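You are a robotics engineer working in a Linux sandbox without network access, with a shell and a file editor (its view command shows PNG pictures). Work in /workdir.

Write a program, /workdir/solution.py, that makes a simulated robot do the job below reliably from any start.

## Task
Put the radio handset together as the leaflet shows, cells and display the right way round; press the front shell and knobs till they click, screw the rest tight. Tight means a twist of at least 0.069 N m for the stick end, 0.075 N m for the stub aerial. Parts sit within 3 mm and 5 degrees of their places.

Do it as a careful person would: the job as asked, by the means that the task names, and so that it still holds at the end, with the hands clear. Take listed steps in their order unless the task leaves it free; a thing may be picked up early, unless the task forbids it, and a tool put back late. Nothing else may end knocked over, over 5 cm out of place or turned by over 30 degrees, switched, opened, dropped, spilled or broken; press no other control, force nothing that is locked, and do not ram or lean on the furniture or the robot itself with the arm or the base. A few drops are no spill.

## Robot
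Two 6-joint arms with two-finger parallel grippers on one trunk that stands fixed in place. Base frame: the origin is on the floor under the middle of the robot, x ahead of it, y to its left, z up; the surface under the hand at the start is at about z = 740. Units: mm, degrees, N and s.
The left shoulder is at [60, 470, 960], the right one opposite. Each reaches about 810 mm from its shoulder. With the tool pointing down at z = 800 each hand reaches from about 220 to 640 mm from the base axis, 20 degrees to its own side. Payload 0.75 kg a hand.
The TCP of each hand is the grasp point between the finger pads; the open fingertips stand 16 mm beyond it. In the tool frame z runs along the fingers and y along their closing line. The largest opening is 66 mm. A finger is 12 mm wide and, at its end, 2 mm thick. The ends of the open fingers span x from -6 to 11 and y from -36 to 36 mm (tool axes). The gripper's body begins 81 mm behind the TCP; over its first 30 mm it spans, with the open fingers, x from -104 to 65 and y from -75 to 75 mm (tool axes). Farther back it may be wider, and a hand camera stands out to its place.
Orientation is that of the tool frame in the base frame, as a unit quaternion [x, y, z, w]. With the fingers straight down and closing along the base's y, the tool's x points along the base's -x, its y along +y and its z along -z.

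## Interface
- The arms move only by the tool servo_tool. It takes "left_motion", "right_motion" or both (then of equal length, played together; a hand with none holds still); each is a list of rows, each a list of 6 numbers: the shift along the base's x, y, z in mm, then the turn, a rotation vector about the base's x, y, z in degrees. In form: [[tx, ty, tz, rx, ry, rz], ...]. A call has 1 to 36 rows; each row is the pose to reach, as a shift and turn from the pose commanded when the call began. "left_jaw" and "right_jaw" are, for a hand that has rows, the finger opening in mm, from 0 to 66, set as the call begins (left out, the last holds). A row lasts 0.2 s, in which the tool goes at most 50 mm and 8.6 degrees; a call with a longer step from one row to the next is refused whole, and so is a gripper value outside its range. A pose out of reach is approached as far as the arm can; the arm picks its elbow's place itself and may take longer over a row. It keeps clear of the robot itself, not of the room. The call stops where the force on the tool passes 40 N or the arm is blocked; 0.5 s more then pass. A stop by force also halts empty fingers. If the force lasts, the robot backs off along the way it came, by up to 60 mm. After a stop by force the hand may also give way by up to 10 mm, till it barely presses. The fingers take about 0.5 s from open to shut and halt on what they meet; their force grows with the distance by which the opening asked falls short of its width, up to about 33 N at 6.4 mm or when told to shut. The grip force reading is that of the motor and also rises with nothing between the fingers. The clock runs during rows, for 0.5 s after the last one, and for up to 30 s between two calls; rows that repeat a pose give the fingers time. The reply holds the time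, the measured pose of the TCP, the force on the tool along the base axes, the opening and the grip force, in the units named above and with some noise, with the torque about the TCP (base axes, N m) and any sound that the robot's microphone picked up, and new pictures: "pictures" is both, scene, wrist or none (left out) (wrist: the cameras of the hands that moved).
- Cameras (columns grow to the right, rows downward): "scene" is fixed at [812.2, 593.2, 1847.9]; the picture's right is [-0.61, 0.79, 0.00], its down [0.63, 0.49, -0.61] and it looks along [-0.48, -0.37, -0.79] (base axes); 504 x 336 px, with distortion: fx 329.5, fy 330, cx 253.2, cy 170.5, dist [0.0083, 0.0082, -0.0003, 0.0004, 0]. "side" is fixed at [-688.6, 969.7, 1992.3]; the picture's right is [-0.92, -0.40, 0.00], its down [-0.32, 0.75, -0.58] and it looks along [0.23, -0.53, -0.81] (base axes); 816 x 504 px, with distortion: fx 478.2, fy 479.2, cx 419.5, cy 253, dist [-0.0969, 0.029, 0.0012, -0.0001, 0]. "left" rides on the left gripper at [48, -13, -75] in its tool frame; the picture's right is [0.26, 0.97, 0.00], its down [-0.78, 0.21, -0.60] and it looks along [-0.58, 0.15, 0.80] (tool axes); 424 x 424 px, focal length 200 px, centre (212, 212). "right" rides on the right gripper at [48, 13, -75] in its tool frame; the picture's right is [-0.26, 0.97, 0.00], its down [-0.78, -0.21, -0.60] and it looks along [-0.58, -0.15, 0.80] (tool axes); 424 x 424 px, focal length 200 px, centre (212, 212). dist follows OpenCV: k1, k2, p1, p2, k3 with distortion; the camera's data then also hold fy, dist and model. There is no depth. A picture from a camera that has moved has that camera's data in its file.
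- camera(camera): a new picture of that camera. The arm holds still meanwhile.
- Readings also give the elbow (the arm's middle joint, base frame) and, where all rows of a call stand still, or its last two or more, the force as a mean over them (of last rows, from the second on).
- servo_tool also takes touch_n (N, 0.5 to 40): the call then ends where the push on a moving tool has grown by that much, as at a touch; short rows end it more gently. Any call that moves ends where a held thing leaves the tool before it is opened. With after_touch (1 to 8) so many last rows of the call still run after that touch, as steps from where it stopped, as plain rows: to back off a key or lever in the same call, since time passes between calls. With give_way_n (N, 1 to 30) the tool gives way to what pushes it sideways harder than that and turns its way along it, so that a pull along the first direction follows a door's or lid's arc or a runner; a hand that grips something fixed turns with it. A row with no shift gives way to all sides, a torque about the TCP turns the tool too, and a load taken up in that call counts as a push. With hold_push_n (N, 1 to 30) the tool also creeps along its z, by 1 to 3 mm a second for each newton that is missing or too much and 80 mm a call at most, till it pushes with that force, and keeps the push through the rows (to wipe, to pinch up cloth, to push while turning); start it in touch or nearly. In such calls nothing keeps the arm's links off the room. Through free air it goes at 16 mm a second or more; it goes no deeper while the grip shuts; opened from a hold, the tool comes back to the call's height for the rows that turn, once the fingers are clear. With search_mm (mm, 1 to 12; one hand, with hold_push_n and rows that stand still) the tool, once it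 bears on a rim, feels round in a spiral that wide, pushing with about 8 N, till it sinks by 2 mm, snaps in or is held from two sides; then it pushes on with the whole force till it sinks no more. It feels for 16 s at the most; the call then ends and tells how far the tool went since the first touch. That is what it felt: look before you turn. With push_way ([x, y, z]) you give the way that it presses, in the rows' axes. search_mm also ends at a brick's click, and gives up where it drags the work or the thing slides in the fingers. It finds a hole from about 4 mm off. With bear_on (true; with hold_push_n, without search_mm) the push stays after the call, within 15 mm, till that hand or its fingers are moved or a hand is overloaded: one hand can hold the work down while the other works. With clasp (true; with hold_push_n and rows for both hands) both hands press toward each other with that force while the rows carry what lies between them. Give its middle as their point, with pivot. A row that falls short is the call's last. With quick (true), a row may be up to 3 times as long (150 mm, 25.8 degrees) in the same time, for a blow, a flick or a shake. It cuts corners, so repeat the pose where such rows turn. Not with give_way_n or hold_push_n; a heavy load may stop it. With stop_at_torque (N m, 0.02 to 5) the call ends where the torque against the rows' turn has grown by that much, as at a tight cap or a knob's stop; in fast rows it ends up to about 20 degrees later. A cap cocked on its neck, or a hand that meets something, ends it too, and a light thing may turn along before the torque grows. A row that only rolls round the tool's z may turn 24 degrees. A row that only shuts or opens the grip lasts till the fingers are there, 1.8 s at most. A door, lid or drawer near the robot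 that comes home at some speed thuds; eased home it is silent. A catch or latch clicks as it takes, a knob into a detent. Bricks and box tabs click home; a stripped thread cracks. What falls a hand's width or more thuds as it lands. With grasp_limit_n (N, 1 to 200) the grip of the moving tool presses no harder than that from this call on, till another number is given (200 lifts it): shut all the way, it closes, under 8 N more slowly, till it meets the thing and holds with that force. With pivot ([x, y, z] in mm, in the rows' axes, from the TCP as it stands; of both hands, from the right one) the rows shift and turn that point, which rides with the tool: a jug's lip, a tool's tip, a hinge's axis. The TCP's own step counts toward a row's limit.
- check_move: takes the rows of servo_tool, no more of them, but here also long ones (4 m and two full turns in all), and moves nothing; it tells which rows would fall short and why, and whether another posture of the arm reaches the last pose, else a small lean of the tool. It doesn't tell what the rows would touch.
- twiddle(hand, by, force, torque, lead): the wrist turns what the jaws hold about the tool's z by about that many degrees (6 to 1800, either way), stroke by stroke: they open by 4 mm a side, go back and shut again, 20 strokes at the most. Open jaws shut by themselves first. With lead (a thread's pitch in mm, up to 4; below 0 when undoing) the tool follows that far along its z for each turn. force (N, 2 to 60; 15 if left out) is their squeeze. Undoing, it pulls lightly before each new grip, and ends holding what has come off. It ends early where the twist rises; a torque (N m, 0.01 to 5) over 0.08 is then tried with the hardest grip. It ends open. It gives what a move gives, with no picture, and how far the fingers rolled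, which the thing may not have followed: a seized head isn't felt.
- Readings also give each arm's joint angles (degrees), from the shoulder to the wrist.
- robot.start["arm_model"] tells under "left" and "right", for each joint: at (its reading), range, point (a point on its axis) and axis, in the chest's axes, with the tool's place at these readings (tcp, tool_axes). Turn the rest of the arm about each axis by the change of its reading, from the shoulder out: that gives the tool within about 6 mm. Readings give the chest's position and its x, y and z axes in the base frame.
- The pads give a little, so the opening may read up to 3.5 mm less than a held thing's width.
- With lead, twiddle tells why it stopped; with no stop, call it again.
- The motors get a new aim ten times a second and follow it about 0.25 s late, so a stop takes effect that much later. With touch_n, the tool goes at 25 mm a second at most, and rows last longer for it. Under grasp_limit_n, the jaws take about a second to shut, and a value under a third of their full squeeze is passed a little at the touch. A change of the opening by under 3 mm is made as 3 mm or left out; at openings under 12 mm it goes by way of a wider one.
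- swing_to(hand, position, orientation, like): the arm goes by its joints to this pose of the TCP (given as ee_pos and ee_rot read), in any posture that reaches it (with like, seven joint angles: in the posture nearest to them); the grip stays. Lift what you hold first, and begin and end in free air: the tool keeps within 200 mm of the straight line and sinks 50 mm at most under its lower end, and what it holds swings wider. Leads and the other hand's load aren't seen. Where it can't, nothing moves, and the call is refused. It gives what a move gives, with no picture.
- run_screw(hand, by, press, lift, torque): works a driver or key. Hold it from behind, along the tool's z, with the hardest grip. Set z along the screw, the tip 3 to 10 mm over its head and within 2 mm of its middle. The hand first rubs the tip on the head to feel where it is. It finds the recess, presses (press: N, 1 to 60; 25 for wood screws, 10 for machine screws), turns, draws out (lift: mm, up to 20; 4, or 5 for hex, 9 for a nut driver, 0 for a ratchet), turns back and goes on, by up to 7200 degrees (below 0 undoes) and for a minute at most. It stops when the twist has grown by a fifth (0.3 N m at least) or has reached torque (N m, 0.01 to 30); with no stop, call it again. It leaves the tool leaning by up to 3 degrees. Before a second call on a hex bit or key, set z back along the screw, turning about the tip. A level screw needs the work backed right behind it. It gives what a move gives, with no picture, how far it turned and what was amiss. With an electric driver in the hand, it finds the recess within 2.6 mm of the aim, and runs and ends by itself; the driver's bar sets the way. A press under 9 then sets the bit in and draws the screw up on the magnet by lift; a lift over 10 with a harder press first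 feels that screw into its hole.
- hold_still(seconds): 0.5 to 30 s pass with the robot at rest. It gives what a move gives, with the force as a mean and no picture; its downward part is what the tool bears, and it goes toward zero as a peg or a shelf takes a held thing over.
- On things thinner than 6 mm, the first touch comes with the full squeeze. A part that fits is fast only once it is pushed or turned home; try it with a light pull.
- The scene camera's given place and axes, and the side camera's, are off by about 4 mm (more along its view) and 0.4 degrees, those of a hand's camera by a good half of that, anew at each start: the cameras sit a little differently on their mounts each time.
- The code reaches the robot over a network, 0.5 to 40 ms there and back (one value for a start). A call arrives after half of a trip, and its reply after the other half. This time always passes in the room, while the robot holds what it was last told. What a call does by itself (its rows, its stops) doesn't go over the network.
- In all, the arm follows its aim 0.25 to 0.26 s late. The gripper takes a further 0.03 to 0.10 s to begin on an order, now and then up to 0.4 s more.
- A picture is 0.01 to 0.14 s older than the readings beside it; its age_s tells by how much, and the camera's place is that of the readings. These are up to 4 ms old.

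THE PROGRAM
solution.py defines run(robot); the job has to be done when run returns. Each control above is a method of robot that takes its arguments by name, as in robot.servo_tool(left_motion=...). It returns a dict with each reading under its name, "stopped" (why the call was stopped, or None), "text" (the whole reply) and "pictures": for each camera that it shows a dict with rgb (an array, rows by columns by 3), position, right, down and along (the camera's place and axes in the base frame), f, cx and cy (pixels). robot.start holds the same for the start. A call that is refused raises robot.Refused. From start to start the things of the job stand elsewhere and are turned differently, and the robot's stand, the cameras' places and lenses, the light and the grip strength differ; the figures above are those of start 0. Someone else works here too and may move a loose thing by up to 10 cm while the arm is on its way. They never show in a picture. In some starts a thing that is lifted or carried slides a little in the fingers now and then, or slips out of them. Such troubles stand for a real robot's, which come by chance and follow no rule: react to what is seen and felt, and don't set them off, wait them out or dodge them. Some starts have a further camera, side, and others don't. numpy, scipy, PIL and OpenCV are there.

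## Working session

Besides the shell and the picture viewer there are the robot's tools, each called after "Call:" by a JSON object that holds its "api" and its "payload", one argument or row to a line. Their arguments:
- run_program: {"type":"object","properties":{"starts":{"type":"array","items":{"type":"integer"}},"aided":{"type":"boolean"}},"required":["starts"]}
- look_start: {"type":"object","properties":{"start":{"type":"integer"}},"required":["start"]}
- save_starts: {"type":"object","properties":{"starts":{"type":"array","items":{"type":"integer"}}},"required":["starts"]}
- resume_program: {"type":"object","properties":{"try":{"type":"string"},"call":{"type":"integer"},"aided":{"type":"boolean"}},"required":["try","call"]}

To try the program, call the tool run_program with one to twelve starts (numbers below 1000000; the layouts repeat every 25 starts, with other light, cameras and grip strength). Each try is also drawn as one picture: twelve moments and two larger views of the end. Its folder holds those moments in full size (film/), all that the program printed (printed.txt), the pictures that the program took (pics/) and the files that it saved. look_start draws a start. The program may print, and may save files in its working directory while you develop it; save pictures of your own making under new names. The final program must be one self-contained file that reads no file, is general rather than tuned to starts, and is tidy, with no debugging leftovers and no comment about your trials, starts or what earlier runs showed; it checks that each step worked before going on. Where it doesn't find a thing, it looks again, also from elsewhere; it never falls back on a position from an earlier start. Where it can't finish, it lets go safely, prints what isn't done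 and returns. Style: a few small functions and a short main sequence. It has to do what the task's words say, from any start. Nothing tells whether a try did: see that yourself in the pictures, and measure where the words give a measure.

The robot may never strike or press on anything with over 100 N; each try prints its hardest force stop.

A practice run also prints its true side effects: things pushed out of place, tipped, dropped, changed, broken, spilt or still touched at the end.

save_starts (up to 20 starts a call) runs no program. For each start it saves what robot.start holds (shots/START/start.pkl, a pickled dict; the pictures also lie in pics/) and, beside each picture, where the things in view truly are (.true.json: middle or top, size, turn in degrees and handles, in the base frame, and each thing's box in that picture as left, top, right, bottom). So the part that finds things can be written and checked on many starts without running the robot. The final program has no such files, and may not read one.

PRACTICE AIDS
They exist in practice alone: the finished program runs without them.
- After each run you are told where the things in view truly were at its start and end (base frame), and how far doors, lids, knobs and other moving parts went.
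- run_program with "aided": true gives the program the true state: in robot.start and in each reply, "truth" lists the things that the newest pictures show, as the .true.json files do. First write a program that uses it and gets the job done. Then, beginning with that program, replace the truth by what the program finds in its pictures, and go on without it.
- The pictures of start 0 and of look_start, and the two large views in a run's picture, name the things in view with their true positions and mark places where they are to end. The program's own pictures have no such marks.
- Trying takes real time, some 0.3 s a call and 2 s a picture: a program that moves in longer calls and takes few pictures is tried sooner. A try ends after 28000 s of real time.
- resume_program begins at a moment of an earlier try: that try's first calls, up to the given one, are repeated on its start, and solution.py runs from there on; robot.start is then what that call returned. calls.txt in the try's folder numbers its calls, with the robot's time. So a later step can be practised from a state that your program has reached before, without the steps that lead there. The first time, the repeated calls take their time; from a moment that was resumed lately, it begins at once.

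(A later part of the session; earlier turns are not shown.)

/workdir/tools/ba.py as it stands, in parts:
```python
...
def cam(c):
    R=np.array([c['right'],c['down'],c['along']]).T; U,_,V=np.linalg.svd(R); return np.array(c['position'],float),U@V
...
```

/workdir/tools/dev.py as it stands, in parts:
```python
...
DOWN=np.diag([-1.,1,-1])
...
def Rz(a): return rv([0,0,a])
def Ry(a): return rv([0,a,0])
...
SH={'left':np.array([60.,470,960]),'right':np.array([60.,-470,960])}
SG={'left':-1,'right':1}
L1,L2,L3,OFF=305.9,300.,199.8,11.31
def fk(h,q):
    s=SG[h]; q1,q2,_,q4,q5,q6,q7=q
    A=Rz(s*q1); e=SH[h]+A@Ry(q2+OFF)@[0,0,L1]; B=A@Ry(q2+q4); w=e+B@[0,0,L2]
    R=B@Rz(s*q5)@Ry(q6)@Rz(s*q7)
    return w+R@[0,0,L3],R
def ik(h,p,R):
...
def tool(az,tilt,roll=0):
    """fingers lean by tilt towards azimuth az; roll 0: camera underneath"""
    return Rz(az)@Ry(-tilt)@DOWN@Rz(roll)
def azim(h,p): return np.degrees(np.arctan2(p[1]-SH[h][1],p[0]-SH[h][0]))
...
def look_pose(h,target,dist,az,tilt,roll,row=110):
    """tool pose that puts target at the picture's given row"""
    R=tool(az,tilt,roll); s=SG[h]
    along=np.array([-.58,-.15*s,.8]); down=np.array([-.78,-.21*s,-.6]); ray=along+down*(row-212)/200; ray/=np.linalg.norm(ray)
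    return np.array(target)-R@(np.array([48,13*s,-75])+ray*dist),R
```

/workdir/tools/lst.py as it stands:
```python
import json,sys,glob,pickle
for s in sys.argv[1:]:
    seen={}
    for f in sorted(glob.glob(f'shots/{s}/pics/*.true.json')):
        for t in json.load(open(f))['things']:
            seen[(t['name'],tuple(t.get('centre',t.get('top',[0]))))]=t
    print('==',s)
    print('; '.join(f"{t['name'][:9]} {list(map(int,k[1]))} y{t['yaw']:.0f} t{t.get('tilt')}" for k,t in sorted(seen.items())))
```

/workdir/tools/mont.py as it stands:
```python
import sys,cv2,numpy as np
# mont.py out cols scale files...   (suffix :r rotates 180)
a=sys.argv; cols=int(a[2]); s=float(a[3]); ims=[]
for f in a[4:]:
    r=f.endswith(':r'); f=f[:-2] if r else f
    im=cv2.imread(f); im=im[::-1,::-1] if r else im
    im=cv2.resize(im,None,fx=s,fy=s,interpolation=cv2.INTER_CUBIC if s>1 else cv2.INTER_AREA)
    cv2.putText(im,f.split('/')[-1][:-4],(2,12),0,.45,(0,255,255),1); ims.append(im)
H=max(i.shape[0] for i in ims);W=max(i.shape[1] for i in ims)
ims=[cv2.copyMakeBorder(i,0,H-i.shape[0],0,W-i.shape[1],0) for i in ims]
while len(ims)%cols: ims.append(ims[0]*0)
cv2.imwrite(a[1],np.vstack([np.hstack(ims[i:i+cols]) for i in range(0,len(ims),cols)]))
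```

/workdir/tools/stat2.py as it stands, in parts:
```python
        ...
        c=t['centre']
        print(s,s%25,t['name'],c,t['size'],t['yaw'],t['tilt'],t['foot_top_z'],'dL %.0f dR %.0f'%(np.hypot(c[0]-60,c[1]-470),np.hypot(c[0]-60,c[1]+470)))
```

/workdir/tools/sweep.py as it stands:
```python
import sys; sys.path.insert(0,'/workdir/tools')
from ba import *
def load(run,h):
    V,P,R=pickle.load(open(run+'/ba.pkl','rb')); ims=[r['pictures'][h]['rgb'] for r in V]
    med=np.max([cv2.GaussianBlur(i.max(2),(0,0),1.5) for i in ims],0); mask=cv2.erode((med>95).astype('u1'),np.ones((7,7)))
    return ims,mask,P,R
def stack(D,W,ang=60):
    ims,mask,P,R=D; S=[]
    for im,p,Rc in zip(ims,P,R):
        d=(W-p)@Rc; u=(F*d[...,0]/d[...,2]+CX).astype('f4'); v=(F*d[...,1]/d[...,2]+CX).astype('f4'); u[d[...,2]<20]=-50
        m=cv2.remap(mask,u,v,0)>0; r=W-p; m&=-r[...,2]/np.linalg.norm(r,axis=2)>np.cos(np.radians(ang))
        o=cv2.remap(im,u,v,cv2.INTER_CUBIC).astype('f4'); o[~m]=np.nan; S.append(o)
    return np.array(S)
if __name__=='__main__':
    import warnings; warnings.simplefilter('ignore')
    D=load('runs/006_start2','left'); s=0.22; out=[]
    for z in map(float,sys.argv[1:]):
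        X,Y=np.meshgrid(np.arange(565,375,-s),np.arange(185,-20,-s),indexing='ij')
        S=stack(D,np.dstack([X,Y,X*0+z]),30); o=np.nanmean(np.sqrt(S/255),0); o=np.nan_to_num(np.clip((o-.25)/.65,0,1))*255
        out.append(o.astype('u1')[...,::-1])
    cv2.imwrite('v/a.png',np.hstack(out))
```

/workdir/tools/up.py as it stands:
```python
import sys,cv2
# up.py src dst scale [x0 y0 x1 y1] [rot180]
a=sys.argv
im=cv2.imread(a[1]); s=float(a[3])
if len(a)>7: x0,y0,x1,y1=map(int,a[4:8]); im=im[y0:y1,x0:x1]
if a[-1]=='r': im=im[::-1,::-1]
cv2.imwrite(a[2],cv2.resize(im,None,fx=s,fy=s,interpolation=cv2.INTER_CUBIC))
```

```bash
cd /workdir; cat > tools/sweep2.py <<'E'
import sys; sys.path.insert(0,'/workdir/tools')
from sweep import *
import warnings; warnings.simplefilter('ignore')
ims,mask,P,R=load('runs/006_start2','left'); _,P,R=pickle.load(open('runs/006_start2/ba2.pkl','rb'))
ims=[np.sqrt(cv2.cvtColor(i,cv2.COLOR_RGB2GRAY)/255.).astype('f4') for i in ims]
ims=[(i-cv2.GaussianBlur(i,(0,0),4))[...,None].repeat(1,2) for i in ims]
D=(ims,mask,P,R)
def depth(cx,cy,w,zs):
    X,Y=np.meshgrid(cx+np.arange(-w,w,.4),cy+np.arange(-w,w,.4),indexing='ij'); sc=[]
    for z in zs:
        S=stack(D,np.dstack([X,Y,X*0+z]),40); sc.append(np.nanmean(np.nanmean(S,0)**2))
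    return zs[np.argmax(sc)]
px=lambda u,v:(565-v*.22+1,185-u*.22-2)
for n,(u,v,w) in dict(minusL=(185,716,8),plusL=(295,716,8),minusR=(620,720,8),plusR=(730,720,8),dotY=(235,262,5),dotG=(685,265,5),gimLtop=(220,345,5),gimLbot=(220,595,5),gimRtop=(700,350,5),gimRbot=(700,600,5),radtop=(460,345,5),radbot=(460,470,3),disbot=(460,648,4),potL=(360,297,4),potR=(565,300,4),rimtop=(460,195,4),rimbot=(330,820,4),nest=(240,168,5),mat=(700,60,12),mat2=(200,60,12)).items():
    print(n,np.round(px(u,v)),depth(*px(u,v),w,np.arange(760,790,.25)))
E
python3 tools/sweep2.py
```

```text
minusL [408. 142.] 776.75
plusL [408. 118.] 777.0
minusR [408.  47.] 776.0
plusR [408.  22.] 776.25
dotY [508. 131.] 778.75
dotG [508.  32.] 780.25
gimLtop [490. 135.] 784.5
gimLbot [435. 135.] 788.25
gimRtop [489.  29.] 788.25
gimRbot [434.  29.] 786.25
radtop [490.  82.] 787.75
radbot [463.  82.] 781.0
disbot [423.  82.] 760.0
potL [501. 104.] 777.5
potR [500.  59.] 778.25
rimtop [523.  82.] 789.25
rimbot [386. 110.] 760.0
nest [529. 130.] 778.5
mat [553.  29.] 773.75
mat2 [553. 139.] 772.25
```

```bash
cd /workdir; cat >> tools/dev.py <<'E'
J6=[0,1,3,4,5,6]
def ikc(h,p,R,near=None):
    s=SG[h]; w=np.asarray(p)-R[:,2]*L3-SH[h]; d=min(np.linalg.norm(w),605.8)
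    az=np.degrees(np.arctan2(w[1],w[0])); pol=np.degrees(np.arccos(w[2]/np.linalg.norm(w)))
    a=np.degrees(np.arccos((L1**2+d*d-L2**2)/(2*L1*d))); b=np.degrees(np.arccos((L2**2+d*d-L1**2)/(2*L2*d)))
    q2=pol-a-OFF; q4=pol+b-q2
    q5,q6,q7=Rot.from_matrix((Rz(az)@Ry(q2+q4)).T@R).as_euler('ZYZ',degrees=True)
    return np.array([s*az,q2,0,q4,s*q5,q6,s*q7])
class A:
    def __init__(s,robot,h,off,log):
        s.r=robot; s.h=h; s.off=np.insert(np.array(off,float),2,0); s.log=log; s.last=robot.start; s.qc=s.q()
        s.lo=np.array([-.2,.15,0,-.1,-.1,-.4,-.2]); s.hi=np.array([.2,2.3,0,.8,.1,.2,.2])
    def q(s): return ikc(s.h,s.last[s.h+'_ee_pos'],Rot.from_quat(s.last[s.h+'_ee_rot']).as_matrix())
    def pose(s): return fk(s.h,s.q()+s.off)
    def rec(s,r,tag=''):
        s.last=r; r['qc']=s.qc.copy(); r['hand']=s.h; r['tag']=tag; s.log.append(r); return r
    def swing(s,p,R):
        q=ikc(s.h,p,R)-s.off; p,R=fk(s.h,q); s.qc=q
        s.rec(s.r.swing_to(hand=s.h,position=p.tolist(),orientation=Rot.from_matrix(R).as_quat().tolist(),like=q.tolist()),'swing')
    def cmd(s,qc,v=25,still=0,jaw=None,tag='',**k):
        p0,R0=fk(s.h,s.qc); p,R=fk(s.h,qc); d=p-p0; w=Rot.from_matrix(R@R0.T).as_rotvec(degrees=True)
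        n=int(max(1,np.ceil(np.linalg.norm(d)/v),np.ceil(np.linalg.norm(w)/7)))
        rows=[(np.r_[d,w]*(i+1)/n).tolist() for i in range(n)]; rows+=rows[-1:]*still
        if jaw is not None: k[s.h+'_jaw']=jaw
        s.qc=qc.copy(); return s.rec(s.r.servo_tool(**{s.h+'_motion':rows},**k),tag)
    def go(s,p,R,n=1,tol=.4,verbose=False,**k):
        qt=ikc(s.h,p,R)-s.off
        for i in range(n):
            q0=s.q(); e=qt-q0
            if i and np.linalg.norm(s.pose()[0]-p)<tol: break
            qc=np.where(abs(e)<[.02,.02,1,.03,.06,.06,.1],s.qc,qt-np.where(e>0,s.lo,s.hi))
            s.cmd(qc,**k); q1=s.q(); g=q1-qc
            s.lo=np.where((q1-q0>.1)|(g<s.lo),g,s.lo); s.hi=np.where((q1-q0<-.1)|(g>s.hi),g,s.hi)
            if verbose: print('  ',i,(s.pose()[0]-p).round(2),(q1-qt)[J6].round(2),'lo',s.lo[J6].round(2),'hi',s.hi[J6].round(2))
    def jaw(s,w,**k): return s.cmd(s.qc,jaw=w,still=3,**k)
    def pic(s,tag=''): return s.rec(s.r.camera(camera=s.h),tag)
    def st(s,t=''): print(t,s.pose()[0].round(1),'F',s.last[s.h+'_contact_force'],'T',s.last[s.h+'_wrist_torque'],'w',s.last[s.h+'_gripper_width'],s.last[s.h+'_gripper_force'],'e',(s.q()-s.qc)[J6].round(2),s.last['stopped'],s.last.get('sound',''))
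E
cat > solution.py <<'E'
import sys; sys.path.insert(0,'/workdir/tools')
from dev import *
np.set_printoptions(linewidth=200,suppress=True,precision=2)
def run(robot):
    log=[]; a=A(robot,'left',[0.49,-1.2,-0.19,-2.14,-0.39,1.72],log)
    R=tool(-90,0,0)
    a.swing([460,82,880],R)
    for w in (66,50,35,20,10,0):
        a.jaw(w,pictures='wrist',tag='jaw')
    print(a.last['text'])
    a.jaw(18)
    for p in ([460,82,830],[461,82,830],[461,83,830],[460,82,830],[460,82,810],[460,82,795]):
        print(p); a.go(np.array(p,float),R,6,verbose=True)
    a.pic(); a.jaw(0); a.st('shut'); a.pic()
    a.go(np.array([460,82,830.]),R,3,verbose=True); a.st('lift'); a.pic(); print(a.last['text'])
    a.go(np.array([460,82,795.]),R,3,verbose=True); a.st('down'); a.pic()
    q=a.qc.copy(); p,Rc=fk('left',q)
    for d in (5,10,20,30,45,60):
        a.cmd(ikc('left',p-[0,0,d],Rc),still=2); a.st(d)
    a.cmd(q); a.st()
    a.jaw(18); a.go(np.array([460,82,860.]),R); a.pic()
    pickle.dump(log,open('log.pkl','wb'))
E
```

```text
(no output)
```

Call:
{"api": "run_program", "payload": {
  "starts": [2]
}}

```text
start 2: the program crashed; ended at 41 s after 45 calls; force stops 0; side effects: none; picture: runs/007_start2/film.png
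truly, at the start (base frame, mm): handset cell middle [383.0, 492.0, 749.0], turned -31.0 degrees; handset cell middle [316.0, 293.0, 763.0], turned -126.0 degrees; radio module middle [316.0, -56.0, 763.0], turned -101.0 degrees; display unit middle [534.0, -277.0, 754.0], turned 161.0 degrees; toggle switch middle [334.0, 142.0, 778.0], turned 81.0 degrees; toggle switch middle [282.0, 6.0, 764.0], turned 135.0 degrees; toggle switch middle [419.0, -75.0, 778.0], turned -21.0 degrees; toggle switch middle [496.0, -149.0, 778.0], turned 176.0 degrees; potentiometer middle [427.0, 208.0, 774.0], turned 94.0 degrees; stick gimbal middle [551.0, -130.0, 779.0], turned 52.0 degrees; potentiometer middle [391.0, -294.0, 760.0], turned 147.0 degrees; stick gimbal middle [603.0, 54.0, 779.0], turned 85.0 degrees; stick end middle [293.0, 51.0, 749.0], turned 166.0 degrees; stick end middle [369.0, 346.0, 761.0], turned 20.0 degrees; handset front shell middle [537.0, 335.0, 773.0], turned 103.0 degrees; stub aerial middle [495.0, -210.0, 794.0], turned -90.0 degrees
truly, at the end (base frame, mm): handset cell middle [383.0, 492.0, 749.0], turned -31.0 degrees; handset cell middle [316.0, 293.0, 763.0], turned -126.0 degrees; radio module middle [316.0, -56.0, 763.0], turned -101.0 degrees; display unit middle [534.0, -277.0, 754.0], turned 161.0 degrees; toggle switch middle [334.0, 142.0, 778.0], turned 81.0 degrees; toggle switch middle [282.0, 6.0, 764.0], turned 135.0 degrees; toggle switch middle [419.0, -75.0, 778.0], turned -21.0 degrees; toggle switch middle [496.0, -149.0, 778.0], turned 177.0 degrees; potentiometer middle [427.0, 208.0, 774.0], turned 94.0 degrees; stick gimbal middle [551.0, -130.0, 779.0], turned 52.0 degrees; stick gimbal middle [603.0, 54.0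, 779.0], turned 85.0 degrees; stick end middle [293.0, 51.0, 749.0], turned 166.0 degrees; stick end middle [370.0, 346.0, 761.0], turned 22.0 degrees; handset front shell middle [537.0, 335.0, 773.0], turned 103.0 degrees; stub aerial middle [495.0, -210.0, 794.0], turned -90.0 degrees; handset back shell middle [472.0, 80.0, 771.0], turned -90.0 degrees
 -0.37  0.06] hi [ 0.18  2.79  0.29 -0.15  0.45  0.06]
   1 [-0.22 -0.14 -2.63] [-0.04  0.42 -0.28  0.2   0.11 -0.03] lo [-0.14  0.51 -0.47  0.04 -0.37  0.03] hi [0.18 3.2  0.29 0.04 0.57 0.03]
   2 [ 0.54  0.08 -0.1 ] [-0.08  0.    0.01  0.09 -0.12 -0.03] lo [-0.21  0.51 -0.46  0.04 -0.37  0.03] hi [0.18 3.2  0.29 0.13 0.45 0.03]
   3 [-1.25  1.69  0.25] [-0.02 -0.33  0.59 -0.04 -0.02 -0.1 ] lo [-0.23  0.51  0.12  0.04 -0.39 -0.04] hi [0.18 2.87 0.29 0.09 0.45 0.03]
   4 [-2.03  2.08 -0.06] [ 0.05 -0.32  0.63 -0.16  0.15  0.09] lo [-0.23  0.19  0.12 -0.03 -0.23  0.05] hi [ 0.18  2.87  0.93 -0.03  0.45  0.05]
   5 [ 1.03 -0.25 -0.15] [-0.01 -0.06  0.14 -0.14 -0.42  0.1 ] lo [-0.23  0.14  0.12 -0.17 -0.23  0.05] hi [ 0.18  2.87  1.07 -0.03  0.03  0.06]
[460, 82, 795]
   0 [-0.15  0.52 -0.36] [-0.1   0.13 -0.19  0.22  0.31 -0.32] lo [-0.23  0.27 -0.07  0.05 -0.23 -0.26] hi [ 0.18  2.87  1.07  0.05  0.34 -0.26]
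   1 [-0.34  0.95 -1.52] [-0.   -0.09  0.48 -0.12 -0.39  0.2 ] lo [-0.24  0.27  0.41 -0.08 -0.23 -0.06] hi [ 0.18  2.78  1.07 -0.08 -0.05 -0.06]
   2 [ 0.8  -1.1   1.23] [ 0.02 -0.06 -0.12  0.01 -0.15  0.11] lo [-0.24  0.21  0.41 -0.07 -0.37 -0.06] hi [ 0.18  2.78  0.94 -0.07 -0.05  0.05]
   3 [-0.24  0.08 -1.02] [ 0.02  0.24 -0.26 -0.02  0.26  0.12] lo [-0.24  0.44  0.15 -0.09 -0.11 -0.06] hi [ 0.2   2.78  0.15 -0.07 -0.05  0.17]
   4 [-0.24  0.28 -1.03] [ 0.    0.2  -0.19 -0.02  0.23  0.02] lo [-0.24  0.44 -0.04 -0.1  -0.11 -0.06] hi [ 0.2   2.99  0.15 -0.07  0.17  0.2 ]
   5 [-0.14  0.29 -0.82] [-0.    0.2  -0.23 -0.02  0.27  0.02] lo [-0.24  0.44 -0.27 -0.1  -0.11 -0.06] hi [ 0.2   3.19  0.15 -0.07  0.44  0.2 ]
shut [462.1  84.5 796.8] F [5.0, -4.9, -0.5] T [0.08, 0.1, -0.02] w 0.0 25.6 e [-0.03  2.58  0.39 -0.44 -0.08  0.17] None 
Traceback (most recent call last):
  File "solution.py", line 15, in run
    a.go(np.array([460,82,830.]),R,3,verbose=True); a.st('lift'); a.pic(); print(a.last['text'])
    ~~~~^^^^^^^^^^^^^^^^^^^^^^^^^^^^^^^^^^^^^^^^^^
  File "/workdir/tools/dev.py", line 105, in go
    q0=s.q(); e=qt-q0
  File "/workdir/tools/dev.py", line 89, in q
    def q(s): return ikc(s.h,s.last[s.h+'_ee_pos'],Rot.from_quat(s.last[s.h+'_ee_rot']).as_matrix())
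                             ~~~~~~^^^^^^^^^^^^^^^
KeyError: 'left_ee_pos'
```

```bash
cd /workdir; head -c 6000 runs/007_start2/printed.txt | cut -c1-170; P=runs/007_start2/pics; python3 tools/mont.py v/a.png 4 1 $(ls $P/*_left.png | tail -n +2)
```

```text
time_s: 11.1
left_ee_pos: [454.0, 85.5, 859.3]
left_ee_rot: [0.712, 0.702, -0.019, -0.023]
left_contact_force: [-1.6, 1.3, 0.6]
left_mean force: [-2.83, 2.83, 0.13]
left_wrist_torque: [0.02, -0.01, 0.04]
left_gripper_width: 0.0
left_gripper_force: 25.7
left_joint angles: [43.6, 48.7, 0.0, 51.7, 2.1, 82.3, -47.6]
left_elbow: [252.1, 287.9, 1113.0]
right_ee_pos: [396.1, -601.9, 948.1]
right_ee_rot: [0.0, 1.0, 0.006, -0.018]
right_contact_force: [-0.5, 0.0, 0.0]
right_mean force: [-0.11, 0.0, 0.12]
right_wrist_torque: [-0.01, -0.01, -0.01]
right_gripper_width: 66.1
right_gripper_force: 0.1
right_joint angles: [-21.4, 5.4, 0.0, 105.1, -0.1, 71.7, -21.4]
right_elbow: [142.1, -501.9, 1252.9]
left joints allow a turn about the tool's z of: [120.0, -220.0]
chest position: [0.2, 0.1, 960.1]
chest axes: [[1.0, 0.0, 0.0], [0.0, 1.0, 0.0], [0.0, 0.0, 1.0]]
[460, 82, 830]
   0 [-1.18  0.85 -1.94] [ 0.01  0.2   0.01  0.04  0.27 -0.24] lo [-0.2   0.35 -0.09 -0.06 -0.4  -0.2 ] hi [ 0.2   2.3   0.8   0.1   0.47 -0.04]
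   1 [-1.36  0.79 -4.85] [-0.02  0.18  0.62  0.18 -0.55  0.15] lo [-0.22  0.35  0.52  0.08 -0.4  -0.05] hi [ 0.2   2.48  0.8   0.1  -0.08 -0.04]
   2 [-0.7   0.25 -1.32] [ 0.02  0.24 -0.2   0.04  0.32  0.01] lo [-0.22  0.35  0.52  0.08 -0.08 -0.05] hi [ 0.2   2.72  0.6   0.14 -0.08 -0.02]
   3 [ 0.18 -0.46 -0.67] [ 0.04  0.17 -0.2  -0.06  0.03  0.06] lo [-0.22  0.35  0.33  0.04 -0.08 -0.05] hi [ 0.2   2.89  0.6   0.04 -0.05  0.03]
   4 [ 0.57 -0.24  0.14] [-0.    0.04 -0.11 -0.06 -0.04  0.02] lo [-0.22  0.35  0.21  0.04 -0.12 -0.05] hi [ 0.2   2.93  0.6   0.04 -0.05  0.03]
   5 [0.67 0.66 0.13] [-0.08 -0.1   0.16 -0.06 -0.17 -0.06] lo [-0.22  0.35  0.37  0.04 -0.25 -0.1 ] hi [ 0.2   2.84  0.6   0.04 -0.25  0.03]
[461, 82, 830]
   0 [-0.02  1.17  0.23] [-0.02 -0.22  0.39 -0.18 -0.15  0.03] lo [-0.22  0.12  0.37 -0.08 -0.4  -0.1 ] hi [ 0.2   2.84  0.99 -0.08 -0.25  0.03]
   1 [-0.11 -0.33 -0.88] [ 0.02  0.33 -0.45  0.04  0.37  0.03] lo [-0.22  0.45  0.37 -0.04 -0.03 -0.1 ] hi [ 0.2   2.84  0.53 -0.04 -0.03  0.03]
   2 [-0.23 -0.83 -0.07] [ 0.06  0.13 -0.23  0.05  0.12  0.06] lo [-0.22  0.45  0.15 -0.04 -0.03 -0.1 ] hi [ 0.2   2.96  0.53 -0.03  0.09  0.03]
   3 [-0.24 -0.44  0.44] [ 0.07 -0.09  0.09 -0.06 -0.1   0.09] lo [-0.22  0.45  0.23 -0.14 -0.03 -0.1 ] hi [ 0.27  2.87  0.53 -0.14 -0.02  0.03]
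   4 [0.46 0.18 0.63] [-0.07 -0.08  0.03  0.06 -0.05  0.09] lo [-0.22  0.37  0.23 -0.02 -0.08 -0.1 ] hi [ 0.2   2.87  0.56 -0.02 -0.02  0.03]
   5 [ 0.16 -0.33  0.54] [-0.01 -0.15  0.17  0.07 -0.24  0.14] lo [-0.23  0.22  0.74 -0.02 -0.28 -0.1 ] hi [ 0.2   2.87  0.74 -0.02 -0.28  0.03]
[461, 83, 830]
   0 [ 0.26 -0.4   0.92] [-0.01  0.07 -0.32  0.05  0.26  0.16] lo [-0.23  0.22  0.42 -0.02 -0.01 -0.1 ] hi [ 0.2   2.94  0.42  0.04 -0.01  0.19]
   1 [ 0.45 -0.38  1.92] [-0.02  0.03 -0.45  0.05  0.43  0.15] lo [-0.23  0.22 -0.03 -0.02  0.42 -0.1 ] hi [ 0.2   2.98 -0.03  0.04  0.42  0.33]
   2 [-0.13 -0.64  0.14] [ 0.08 -0.11  0.19 -0.06 -0.29 -0.07] lo [-0.23  0.22  0.16 -0.07  0.12 -0.1 ] hi [ 0.2   2.86  0.16 -0.07  0.12  0.26]
   3 [-0.22  0.16 -0.18] [ 0.02 -0.15  0.32 -0.06 -0.27 -0.12] lo [-0.23  0.07  0.48 -0.08 -0.14 -0.1 ] hi [ 0.23  2.86  0.48 -0.07  0.12  0.26]
[460, 82, 830]
   0 [-0.99 -0.2  -2.28] [ 0.15  0.12  0.23 -0.18 -0.23  0.19] lo [-0.09  0.19  0.48 -0.25 -0.37  0.09] hi [ 0.23  2.86  0.7  -0.25  0.12  0.26]
   1 [-0.9   0.97 -0.95] [-0.06  0.05  0.09  0.16  0.22 -0.1 ] lo [-0.09  0.19  0.48 -0.09 -0.15  0.09] hi [ 0.16  2.92  0.79 -0.09  0.12  0.16]
   2 [0.08 0.58 0.51] [-0.02 -0.01 -0.08 -0.07  0.22 -0.08] lo [-0.11  0.19  0.48 -0.16 -0.15  0.09] hi [ 0.16  2.92  0.71 -0.16  0.34  0.18]
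   3 [0.46 0.18 0.93] [-0.02  0.   -0.18 -0.06  0.2  -0.08] lo [-0.14  0.19  0.29 -0.22 -0.15  0.09] hi [ 0.16  2.92  0.29 -0.16  0.54  0.19]
   4 [ 0.94 -1.23  1.25] [ 0.    0.02 -0.28  0.06 -0.06 -0.33] lo [-0.14  0.19  0.01 -0.16 -0.15 -0.07] hi [ 0.16  2.93  0.29 -0.16  0.48 -0.07]
   5 [-0.53 -0.35  0.01] [ 0.04 -0.13  0.25  0.06 -0.22  0.02] lo [-0.14  0.19  0.26 -0.16 -0.37 -0.05] hi [ 0.16  2.79  0.29 -0.09 -0.37 -0.05]
[460, 82, 810]
   0 [-1.02  1.   -0.85] [ 0.02  0.32 -0.45 -0.06  0.83  0.13] lo [-0.14  0.51 -0.19 -0.16 -0.37  0.06] hi [ 0.18  2.79  0.29 -0.15  0.45  0.06]
   1 [-0.22 -0.14 -2.63] [-0.04  0.42 -0.28  0.2   0.11 -0.03] lo [-0.14  0.51 -0.47  0.04 -0.37  0.03] hi [0.18 3.2  0.29 0.04 0.57 0.03]
   2 [ 0.54  0.08 -0.1 ] [-0.08  0.    0.01  0.09 -0.12 -0.03] lo [-0.21  0.51 -0.46  0.04 -0.37  0.03] hi [0.18 3.2  0.29 0.13 0.45 0.03]
   3 [-1.25  1.69  0.25] [-0.02 -0.33  0.59 -0.04 -0.02 -0.1 ] lo [-0.23  0.51  0.12  0.04 -0.39 -0.04] hi [0.18 2.87 0.29 0.09 0.45 0.03]
   4 [-2.03  2.08 -0.06] [ 0.05 -0.32  0.63 -0.16  0.15  0.09] lo [-0.23  0.19  0.12 -0.03 -0.23  0.05] hi [ 0.18  2.87  0.93 -0.03  0.45  0.05]
   5 [ 1.03 -0.25 -0.15] [-0.01 -0.06  0.14 -0.14 -0.42  0.1 ] lo [-0.23  0.14  0.12 -0.17 -0.23  0.05] hi [ 0.18  2.87  1.07 -0.03  0.03  0.06]
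[460, 82, 795]
   0 [-0.15  0.52 -0.36] [-0.1   0.13 -0.19  0.22  0.31 -0.32] lo [-0.23  0.27 -0.07  0.05 -0.23 -0.26] hi [ 0.18  2.87  1.07  0.05  0.34 -0.26]
   1 [-0.34  0.95 -1.52] [-0.   -0.09  0.48 -0.12 -0.39  0.2 ] lo [-0.24  0.27  0.41 -0.08 -0.23 -0.06] hi [ 0.18  2.78  1.07 -0.08 -0.05 -0.06]
   2 [ 0.8  -1.1   1.23] [ 0.02 -0.06 -0.12  0.01 -0.15  0.11] lo [-0.24  0.21  0.41 -0.07 -0.37 -0.06] hi [ 0.18  2.78  0.94 -0.07 -0.05  0.05]
   3 [-0.24  0.08 -1.02] [ 0.02  0.24 -0.26 -0.02  0.26  0.12] lo [-0.24  0.44  0.15 -0.09 -0.11 -0.06] hi [ 0.2   2.78  0.15 -0.07 -0.05  0.17]
   4 [-0.24  0.28 -1.03] [ 0.    0.2  -0.19 -0.02  0.23  0.02] lo [-0.24  0.44 -0.04 -0.1  -0.11 -0.06] hi [ 0.2   2.99  0.15 -0.07  0.17  0.2 ]
   5 [-0.14  0.29 -0.82] [-0.    0.2  -0.23 -0.02  0.27  0.02] lo [-0.24  0.44 -0.27 -0.1  -0.11 -0.06] hi [ 0.2   3.19  0.15 -0.07  0.44  0.2 ]
shut [462.1  84.5 796.8] F [5.0, -4.9, -0.5] T [0.08, 0.1, -0.02] w 0.0 25.6 e [-0.03  2.58  0.39 -0.44 -0.08  0.17] None 
Traceback (most recent call la
```

View /workdir/v/a.png

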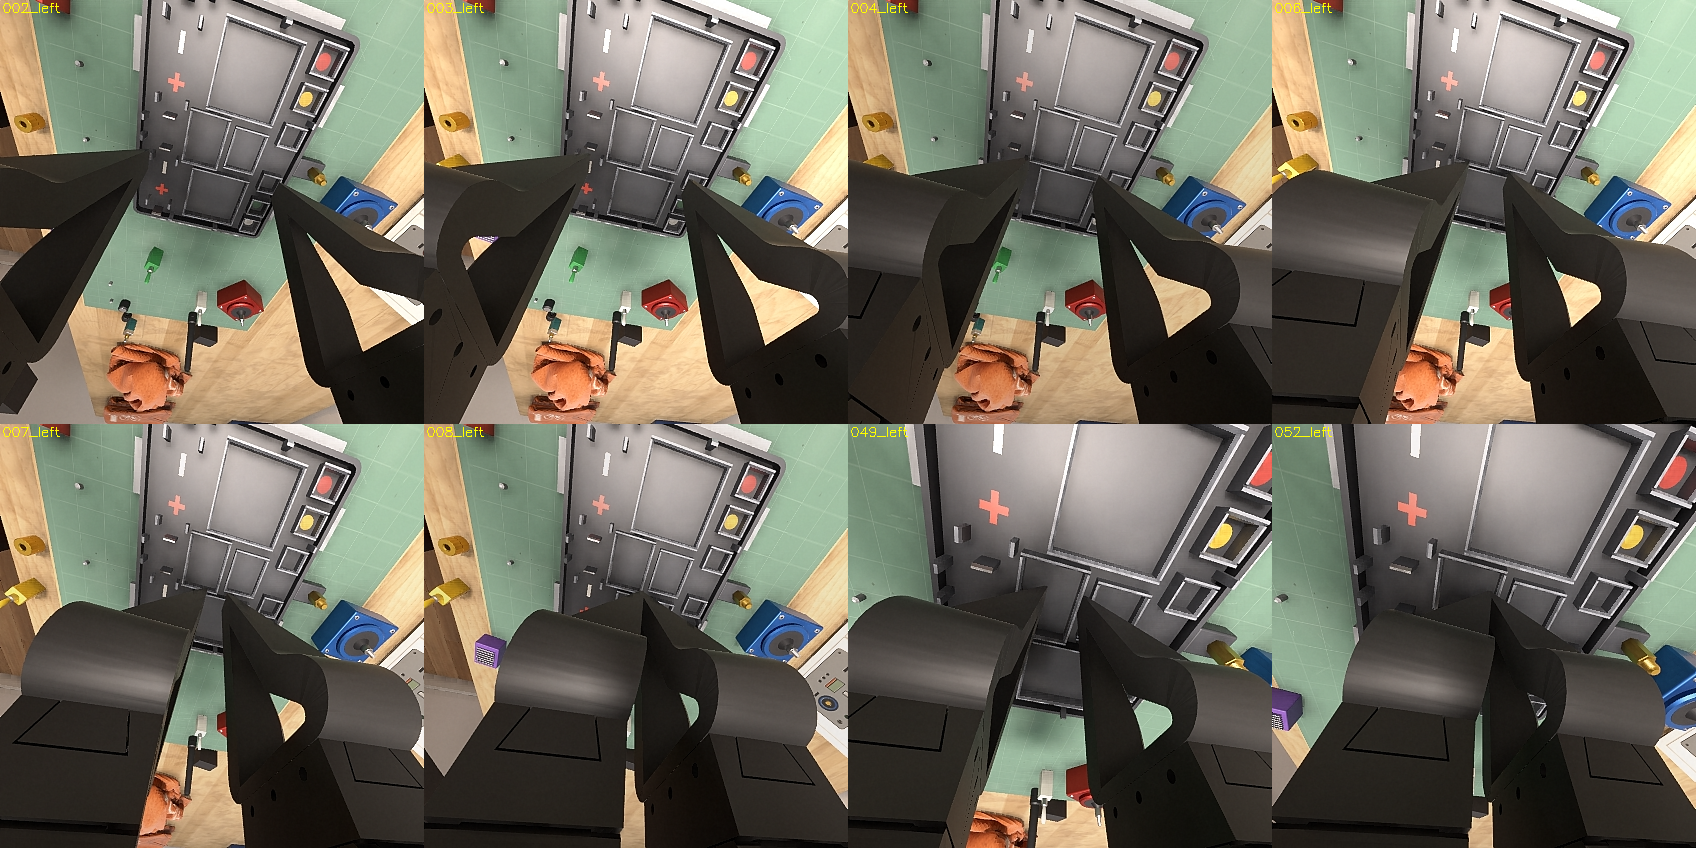

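```bash
cd /workdir; python3 - <<'E'
import sys; sys.path.insert(0,'/workdir/tools')
from dev import *
np.set_printoptions(linewidth=200,suppress=True,precision=3)
L=pickle.load(open('/workdir/runs/006_start2/log.pkl','rb'))
for k in ['ee_pos','ee_rot','joint angles','elbow','contact_force','wrist_torque','gripper_width']:
    a=np.array([r['right_'+k] for r in L[5:]]); print(k,a.mean(0),a.std(0))
h='left'
Q=np.array([r[h+'_joint angles'] for r in L]); Pm=np.array([r[h+'_ee_pos'] for r in L]); Rm=Rot.from_quat([r[h+'_ee_rot'] for r in L])
F=[fk(h,q) for q in Q]; dp=np.array([f[0] for f in F])-Pm; dr=(Rot.from_matrix([f[1] for f in F])*Rm.inv()).as_rotvec(degrees=True)
print(dp.mean(0),dp.std(0),dr.mean(0),dr.std(0))
from scipy.optimize import least_squares
import dev
def f(x):
    dev.L1,dev.L2,dev.L3,dev.OFF=x[:4]
    return np.ravel([fk(h,q)[0]-p for q,p in zip(Q,Pm)])
r=least_squares(f,[305.9,300,199.8,11.31]); print(r.x,r.fun.std())
dev.L1,dev.L2,dev.L3,dev.OFF=r.x
V=[r for r in L if r['pictures']]
from ba import cam
d=[];dd=[]
for r in V:
    p,R=fk(h,r[h+'_joint angles']); c=cam(r['pictures'][h]); d.append(R.T@(c[0]-p)); dd.append(Rot.from_matrix(R.T@c[1]))
    
print(np.mean(d,0),np.std(d,0)); m=Rot.concatenate(dd).mean(); print((Rot.concatenate(dd)*m.inv()).as_rotvec(degrees=True).std(0))
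d=[]
for r in V:
    c=cam(r['pictures'][h]); R=c[1]@m.as_matrix().T; d.append(R.T@(c[0]-r[h+'_ee_pos']))
print(np.mean(d,0),np.std(d,0),m.as_matrix(), [r['pictures'][h]['age_s'] for r in V[:10]])
import glob
for s in range(6):
    st=pickle.load(open(f'shots/{s}/start.pkl','rb'))
    for h in ('left','right'):
        c=cam(st['pictures'][h]); p,R=fk(h,st['arm_model'][h]['at']); print(h,R.T@(c[0]-p),Rot.from_matrix(R.T@c[1]).as_euler('ZXZ',degrees=True),end=' ')
    print()
E
```

```text
ee_pos [ 396.101 -601.868  947.927] [0.009 0.046 0.077]
ee_rot [ 0.     1.     0.006 -0.018] [0. 0. 0. 0.]
joint angles [-21.4     5.492   0.    105.1    -0.1    71.7   -21.389] [0.    0.027 0.    0.    0.    0.    0.031]
elbow [ 142.1 -501.9 1252.9] [0. 0. 0.]
contact_force [-0.08  -0.017 -0.021] [0.531 0.541 0.477]
wrist_torque [-0.002 -0.004  0.   ] [0.019 0.022 0.018]
gripper_width 66.10000000000001 1.4210854715202004e-14
[ 0.244 -0.241 -0.254] [0.257 0.237 0.319] [ 0.009  0.013 -0.045] [0.061 0.061 0.056]
[305.836 300.045 199.778  11.225] 0.27156734572011465
[ 47.71 -12.72 -74.96] [0.35 0.37 0.29]
[0.05 0.06 0.05]
[ 47.72 -12.67 -74.93] [0.29 0.3  0.19] [[ 0.26 -0.78 -0.58]
 [ 0.97  0.21  0.15]
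 [ 0.   -0.6   0.8 ]] [0.015, 0.026, 0.047, 0.034, 0.022, 0.02, 0.047, 0.035, 0.046, 0.034]
left [ 47.48 -12.62 -75.02] [-105.     36.75 -179.84] right [ 47.31  13.74 -74.35] [ -75.28   36.68 -179.79] 
left [ 47.89 -12.9  -74.87] [-104.79   36.62  179.87] right [ 46.91  12.17 -74.53] [-75.04  36.68 179.86] 
left [ 47.24 -12.99 -75.24] [-104.83   36.63  179.96] right [ 47.1   13.63 -74.31] [-75.09  36.64 179.97] 
left [ 47.77 -12.09 -75.15] [-104.73   36.73  179.84] right [ 48.55  13.14 -74.35] [-75.07  36.75 179.94] 
left [ 48.33 -12.62 -74.88] [-104.77   36.67  179.86] right [ 48.4   12.08 -74.5 ] [-75.06  36.72 179.94] 
left [ 47.53 -12.97 -75.15] [-104.89   36.69  179.87] right [ 46.77  13.02 -74.47] [-75.21  36.72 179.98] 
```

```bash
cd /workdir; python3 - <<'E'
import sys; sys.path.insert(0,'/workdir/tools')
from dev import *
from ba import cam
np.set_printoptions(linewidth=200,suppress=True,precision=3)
L=pickle.load(open('/workdir/runs/006_start2/log.pkl','rb'))
h='left'
E=np.array([r[h+'_elbow'] for r in L])-SH[h]; Q=np.array([r[h+'_joint angles'] for r in L])
n=np.linalg.norm(E,axis=1); print(n.mean(),n.std())
d1=-np.degrees(np.arctan2(E[:,1],E[:,0]))-Q[:,0]; d2=np.degrees(np.arccos(E[:,2]/n))-Q[:,1]; print(d1.mean(),d1.std(),d2.mean(),d2.std())
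print([ (r['chest position']) for r in L[:6]], [r['chest axes'] for r in L[:2]])
L2_=pickle.load(open('/workdir/runs/006_start2/log.pkl','rb'))
V=[r for r in L if r['pictures']]
M=Rot.from_euler('ZXZ',[-104.85,36.67,180],degrees=True).as_matrix()
for r in V[:14]:
    c=cam(r['pictures'][h]); R=c[1]@M.T; p=c[0]-R@[47.7,-12.67,-74.95]; q=ikc(h,p,R); e=np.array(r[h+'_elbow'])-SH[h]
    print((q-r[h+'_joint angles'])[J6].round(2),(p-r[h+'_ee_pos']).round(2),(fk(h,r[h+'_joint angles'])[0]-r[h+'_ee_pos']).round(2),(fk(h,r[h+'_joint angles'])[0]-p).round(2))
for r in L[106:122]: print(r[h+'_ee_pos'],r[h+'_elbow'],r[h+'_joint angles'],r[h+'_ee_rot'])
E
```

```text
305.8529645717956 0.265112930929283
0.0006163082714659633 0.10103390928436906 11.237833894216385 0.05788637992397555
[[0.2, 0.1, 960.1], [0.2, 0.1, 960.1], [0.2, 0.1, 960.1], [0.2, 0.1, 960.1], [0.2, 0.1, 960.1], [0.2, 0.1, 960.1]] [[[1.0, 0.0, 0.0], [0.0, 1.0, 0.0], [0.0, 0.0, 1.0]], [[1.0, 0.0, 0.0], [0.0, 1.0, 0.0], [0.0, 0.0, 1.0]]]
[-0.04 -0.04 -0.07  0.12  0.11 -0.06] [ 0.48 -0.19 -0.01] [ 0.28 -0.23 -0.64] [-0.19 -0.03 -0.62]
[-0.   -0.04  0.03  0.13  0.06 -0.12] [ 0.26 -0.01  0.1 ] [ 0.61  0.03 -0.04] [ 0.36  0.03 -0.14]
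[-0.06 -0.01 -0.1   0.15  0.09 -0.12] [ 0.4  -0.18  0.07] [ 0.06 -0.15 -0.39] [-0.34  0.03 -0.46]
[ 0.03  0.01 -0.06  0.1   0.06 -0.05] [ 0.48 -0.28 -0.36] [ 0.7   0.22 -0.55] [ 0.22  0.5  -0.19]
[-0.02 -0.03  0.01  0.18  0.08 -0.16] [ 0.58 -0.22 -0.16] [ 0.85 -0.24 -0.31] [ 0.27 -0.02 -0.15]
[-0.    0.03 -0.06  0.09  0.04 -0.01] [ 0.16  0.18 -0.22] [ 0.24  0.44 -0.21] [0.07 0.27 0.01]
[-0.04  0.04 -0.14  0.08  0.13 -0.05] [ 0.13 -0.09 -0.03] [-0.04 -0.13 -0.37] [-0.17 -0.04 -0.34]
[-0.05 -0.03 -0.01  0.14  0.11 -0.03] [ 0.06 -0.22  0.39] [ 0.2 -0.5  0.2] [ 0.15 -0.29 -0.19]
[-0.05 -0.07 -0.1   0.17  0.08 -0.09] [ 0.21 -0.38  0.1 ] [-0.21 -0.05 -0.97] [-0.42  0.33 -1.08]
[-0.03  0.   -0.02  0.04  0.03 -0.06] [ 0.25 -0.17 -0.03] [ 0.09 -0.25 -0.13] [-0.16 -0.08 -0.1 ]
[-0.03  0.05 -0.24  0.07  0.17  0.03] [ 0.54 -0.36 -0.15] [ 0.34 -0.18 -0.87] [-0.19  0.18 -0.72]
[-0.02 -0.06 -0.09  0.14  0.11 -0.05] [ 0.4  -0.15  0.29] [ 0.22  0.09 -0.67] [-0.17  0.24 -0.95]
[-0.02  0.1  -0.31  0.02  0.25 -0.01] [ 0.45 -0.31  0.22] [ 0.24 -0.27 -0.38] [-0.21  0.05 -0.6 ]
[-0.01  0.   -0.15  0.01  0.1   0.02] [ 0.35 -0.26  0.07] [-0.02 -0.03 -0.62] [-0.37  0.23 -0.69]
[396.7, 200.4, 822.3] [210.2, 349.9, 1198.1] [38.7, 27.7, 0.0, 98.1, 0.0, 55.4, -5.6] [0.376, 0.927, 0.003, -0.01]
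[396.5, 200.7, 822.1] [210.2, 349.9, 1198.1] [38.7, 27.7, 0.0, 98.2, 0.0, 55.4, -5.6] [0.376, 0.927, 0.003, -0.01]
[396.0, 201.3, 822.3] [210.2, 349.9, 1198.1] [38.7, 27.7, 0.0, 98.2, 0.0, 55.5, -5.6] [0.376, 0.926, 0.004, -0.011]
[395.5, 201.8, 822.3] [210.2, 349.9, 1198.1] [38.7, 27.7, 0.0, 98.2, 0.0, 55.7, -5.6] [0.376, 0.926, 0.004, -0.013]
[394.7, 202.5, 822.5] [210.2, 349.9, 1198.1] [38.6, 27.7, 0.0, 98.2, 0.0, 56.0, -5.6] [0.376, 0.926, 0.005, -0.016]
[394.4, 202.9, 822.8] [210.2, 349.9, 1198.1] [38.6, 27.7, 0.0, 98.2, 0.0, 56.2, -5.6] [0.376, 0.926, 0.005, -0.017]
[393.6, 204.0, 822.9] [210.2, 349.9, 1198.1] [38.6, 27.6, 0.0, 98.2, 0.0, 56.6, -5.7] [0.376, 0.926, 0.006, -0.02]
[392.8, 204.5, 823.4] [210.2, 349.9, 1198.1] [38.6, 27.6, 0.0, 98.1, 0.0, 57.0, -5.7] [0.376, 0.926, 0.007, -0.022]
[392.9, 204.5, 825.0] [208.9, 350.8, 1199.0] [38.6, 27.4, 0.0, 98.1, 0.0, 57.2, -5.7] [0.376, 0.926, 0.007, -0.022]
[393.1, 204.4, 825.3] [208.9, 350.8, 1199.0] [38.6, 27.4, 0.0, 98.1, 0.0, 57.3, -5.7] [0.376, 0.926, 0.007, -0.022]
[393.2, 204.2, 825.6] [208.9, 350.8, 1199.0] [38.6, 27.4, 0.0, 98.1, 0.0, 57.2, -5.7] [0.376, 0.926, 0.007, -0.022]
[393.9, 204.0, 825.8] [208.9, 350.8, 1199.0] [38.6, 27.3, 0.0, 98.0, 0.0, 57.0, -5.7] [0.376, 0.926, 0.006, -0.019]
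[395.4, 202.9, 825.7] [208.9, 350.8, 1199.0] [38.6, 27.3, 0.0, 98.0, 0.0, 56.6, -5.7] [0.376, 0.926, 0.005, -0.016]
[396.3, 202.1, 826.0] [208.9, 350.8, 1199.0] [38.5, 27.3, 0.0, 98.0, 0.0, 56.2, -5.7] [0.376, 0.926, 0.004, -0.013]
[396.9, 201.8, 825.9] [208.9, 350.8, 1199.0] [38.5, 27.3, 0.0, 98.1, 0.0, 55.9, -5.7] [0.376, 0.926, 0.003, -0.01]
[397.7, 201.1, 825.8] [208.9, 350.8, 1199.0] [38.5, 27.3, 0.0, 98.1, 0.0, 55.6, -5.7] [0.376, 0.927, 0.002, -0.008]
```

```bash
cd /workdir
cat >> tools/dev.py <<'E'
L1,L2,L3,OFF=305.84,300.05,199.8,11.23
def okq(q): return q is not None and -100<q[1]<68 and q[3]>22 and abs(q[4])<170 and -100<q[5]<122 and abs(q[6])<171
E
python3 - <<'E'
import sys; sys.path.insert(0,'/workdir/tools')
from dev import *
np.set_printoptions(linewidth=200,suppress=True,precision=1)
# survey poses as joint-friendly tuples, right arm
for h in ['right']:
  for (x,y,z,daz,tilt,roll) in [(400,-400,930,0,0,0),(420,-250,930,0,0,-30),(390,-100,920,0,0,30),(520,-80,920,0,30,150),(600,-230,930,0,25,-150),(520,-400,930,60,20,100),(440,-130,900,-60,20,-100)]:
    p=np.array([x,y,z]); R=tool(azim(h,p)+daz,tilt,roll); print(ik(h,p,R))
E
cat > solution.py <<'E'
import sys; sys.path.insert(0,'/workdir/tools')
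from dev import *
np.set_printoptions(linewidth=200,suppress=True,precision=2)
SURVEY=[(400,-400,930,0,0,0),(420,-250,930,0,0,-30),(390,-100,920,0,0,30),(520,-400,930,60,20,100),(520,-80,920,0,30,150),(600,-230,930,0,25,-150),(440,-130,900,-60,20,-100)]
def run(robot):
    log=[]; arms={h:A(robot,h,[0]*6,log) for h in SH}
    def park(h): arms[h].swing([300,-SG[h]*470,1000],DOWN)
    park('left')
    things={(t['name'],tuple(t['centre'])):t for t in robot.start['truth']}
    for h in ('right','left'):
        a=arms[h]; s=SG[h]
        for x,y,z,daz,tilt,roll in SURVEY:
            p=np.array([x,y*s,z]); a.swing(p,tool(azim(h,p)+daz*s,tilt,roll*s)); r=a.cmd(a.qc,pictures='wrist',tag='survey')
            for t in r['truth']:
                if not any(k[0]==t['name'] and np.linalg.norm(np.subtract(k[1],t['centre']))<5 for k in things): things[t['name'],tuple(t['centre'])]=t
        park(h)
    if CLOSE:
      rng=np.random.default_rng(0)
      for h in ('right','left'):
        a=arms[h]; done=set()
        for (n,c),t in things.items():
            c=np.array(c)
            if (c[1]>0)!=(h=='left') or 'back' in n or n in done and n not in('stick end','toggle switch'): continue
            done.add(n); big='shell' in n
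            for roll in (-150,-60,20,100)+((150,60,-20,-100) if big else ()):
                for k in range(300):
                    p,R=look_pose(h,c+(rng.uniform(-40,40,3)*[1,1,0] if big else 0),rng.uniform(95,125)+k*.3+30*big,azim(h,c)+rng.uniform(-20,20),rng.uniform(-5,35),roll+rng.uniform(-15,15),rng.uniform(110,220))
                    body=[p+R@[x,y,-81] for x in(-104,65) for y in(-75,75)]+[p+R@[0,y,16] for y in(-36,0,36)]
                    if okq(ik(h,p,R)) and all(b[2]>max([775]+[u['foot_top_z'][1]+15 for u in things.values() if np.hypot(*(b-u['centre'])[:2])<55+max(u['size'][:2])/2]) for b in body) and max(b[0] for b in body)<max(u['centre'][0] for u in things.values())+40:
                        a.go(a.pose()[0]*[1,1,0]+[0,0,900],a.pose()[1]) if ik(h,a.pose()[0]*[1,1,0]+[0,0,900],a.pose()[1]) is not None else 0
                        a.swing(p+[0,0,50],R) ; a.go(p,R,still=1,pictures='wrist',tag=n); break
        a.go(a.pose()[0]+[0,0,50],a.pose()[1]); park(h)
      a=arms['right']; b=arms['left']
      b.swing([300,150,1020],tool(-60,20,0))
      for tilt,roll,az in [(0,0,60),(0,45,60),(0,90,60),(0,135,60),(0,165,60),(0,-45,60),(0,-90,60),(0,-135,60),(70,0,60),(70,90,60)]:
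        a.swing([380,-70,950],tool(az,tilt,roll))
        for w in (66,14):
            a.jaw(w); r=b.cmd(b.qc,pictures='wrist',tag='gripper')
    pickle.dump((log,list(things.values())),open('log.pkl','wb'))
CLOSE=True
E
```

```text
[ 11.6   3.    0.  112.    0.   65.   -0. ]
[ 31.4  16.    0.   93.9   0.   70.1 -30. ]
[48.3 30.5  0.  72.7  0.  76.8 30. ]
[ 40.3  33.5   0.   72.8  -0.   43.7 150. ]
[  24.    33.2    0.    69.8    0.    52.  -150. ]
[ 0.8 19.1  0.  91.6 20.8 63.  23.7]
[ 48.9  29.2   0.   81.3 -20.7  63.  -24.5]
```

Call:
{"api": "run_program", "payload": {
  "starts": [23],
  "aided": true
}}

```text
start 23: the program ran to its end; ended at 414 s after 266 calls; force stops 0; side effects: none; picture: runs/008_start23/film.png
truly, at the start (base frame, mm): handset cell middle [387.0, 339.0, 749.0], turned -5.0 degrees; handset cell middle [303.0, 200.0, 761.0], turned 178.0 degrees; radio module middle [455.0, -301.0, 763.0], turned -89.0 degrees; display unit middle [495.0, -175.0, 767.0], turned 90.0 degrees; toggle switch middle [341.0, -381.0, 764.0], turned 28.0 degrees; toggle switch middle [389.0, -260.0, 778.0], turned -177.0 degrees; toggle switch middle [438.0, -140.0, 778.0], turned -126.0 degrees; toggle switch middle [525.0, -400.0, 764.0], turned -80.0 degrees; potentiometer middle [400.0, -377.0, 760.0], turned 105.0 degrees; stick gimbal middle [579.0, -304.0, 779.0], turned -74.0 degrees; potentiometer middle [404.0, -142.0, 774.0], turned 94.0 degrees; stick gimbal middle [634.0, -144.0, 772.0], turned 84.0 degrees; trim knob middle [360.0, -259.0, 761.0], turned -90.0 degrees; stick end middle [400.0, 200.0, 761.0], turned 36.0 degrees; trim knob middle [360.0, -306.0, 761.0], turned -90.0 degrees; stick end middle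 [512.0, -274.0, 761.0], turned -53.0 degrees
truly, at the end (base frame, mm): handset cell middle [387.0, 339.0, 749.0], turned -5.0 degrees; handset cell middle [303.0, 200.0, 761.0], turned 178.0 degrees; radio module middle [455.0, -301.0, 763.0], turned -89.0 degrees; display unit middle [495.0, -175.0, 767.0], turned 90.0 degrees; toggle switch middle [341.0, -381.0, 764.0], turned 28.0 degrees; toggle switch middle [389.0, -260.0, 778.0], turned -177.0 degrees; toggle switch middle [438.0, -140.0, 778.0], turned -126.0 degrees; toggle switch middle [525.0, -400.0, 764.0], turned -80.0 degrees; potentiometer middle [400.0, -377.0, 760.0], turned 105.0 degrees; stick gimbal middle [579.0, -304.0, 779.0], turned -74.0 degrees; potentiometer middle [404.0, -142.0, 774.0], turned 94.0 degrees; stick gimbal middle [634.0, -144.0, 772.0], turned 84.0 degrees; stick end middle [400.0, 200.0, 761.0], turned 36.0 degrees; stick end middle [512.0, -274.0, 761.0], turned -53.0 degrees; handset front shell middle [522.0, 268.0, 773.0], turned 102.0 degrees; stub aerial middle [495.0, -310.0, 794.0], turned -90.0 degrees
```

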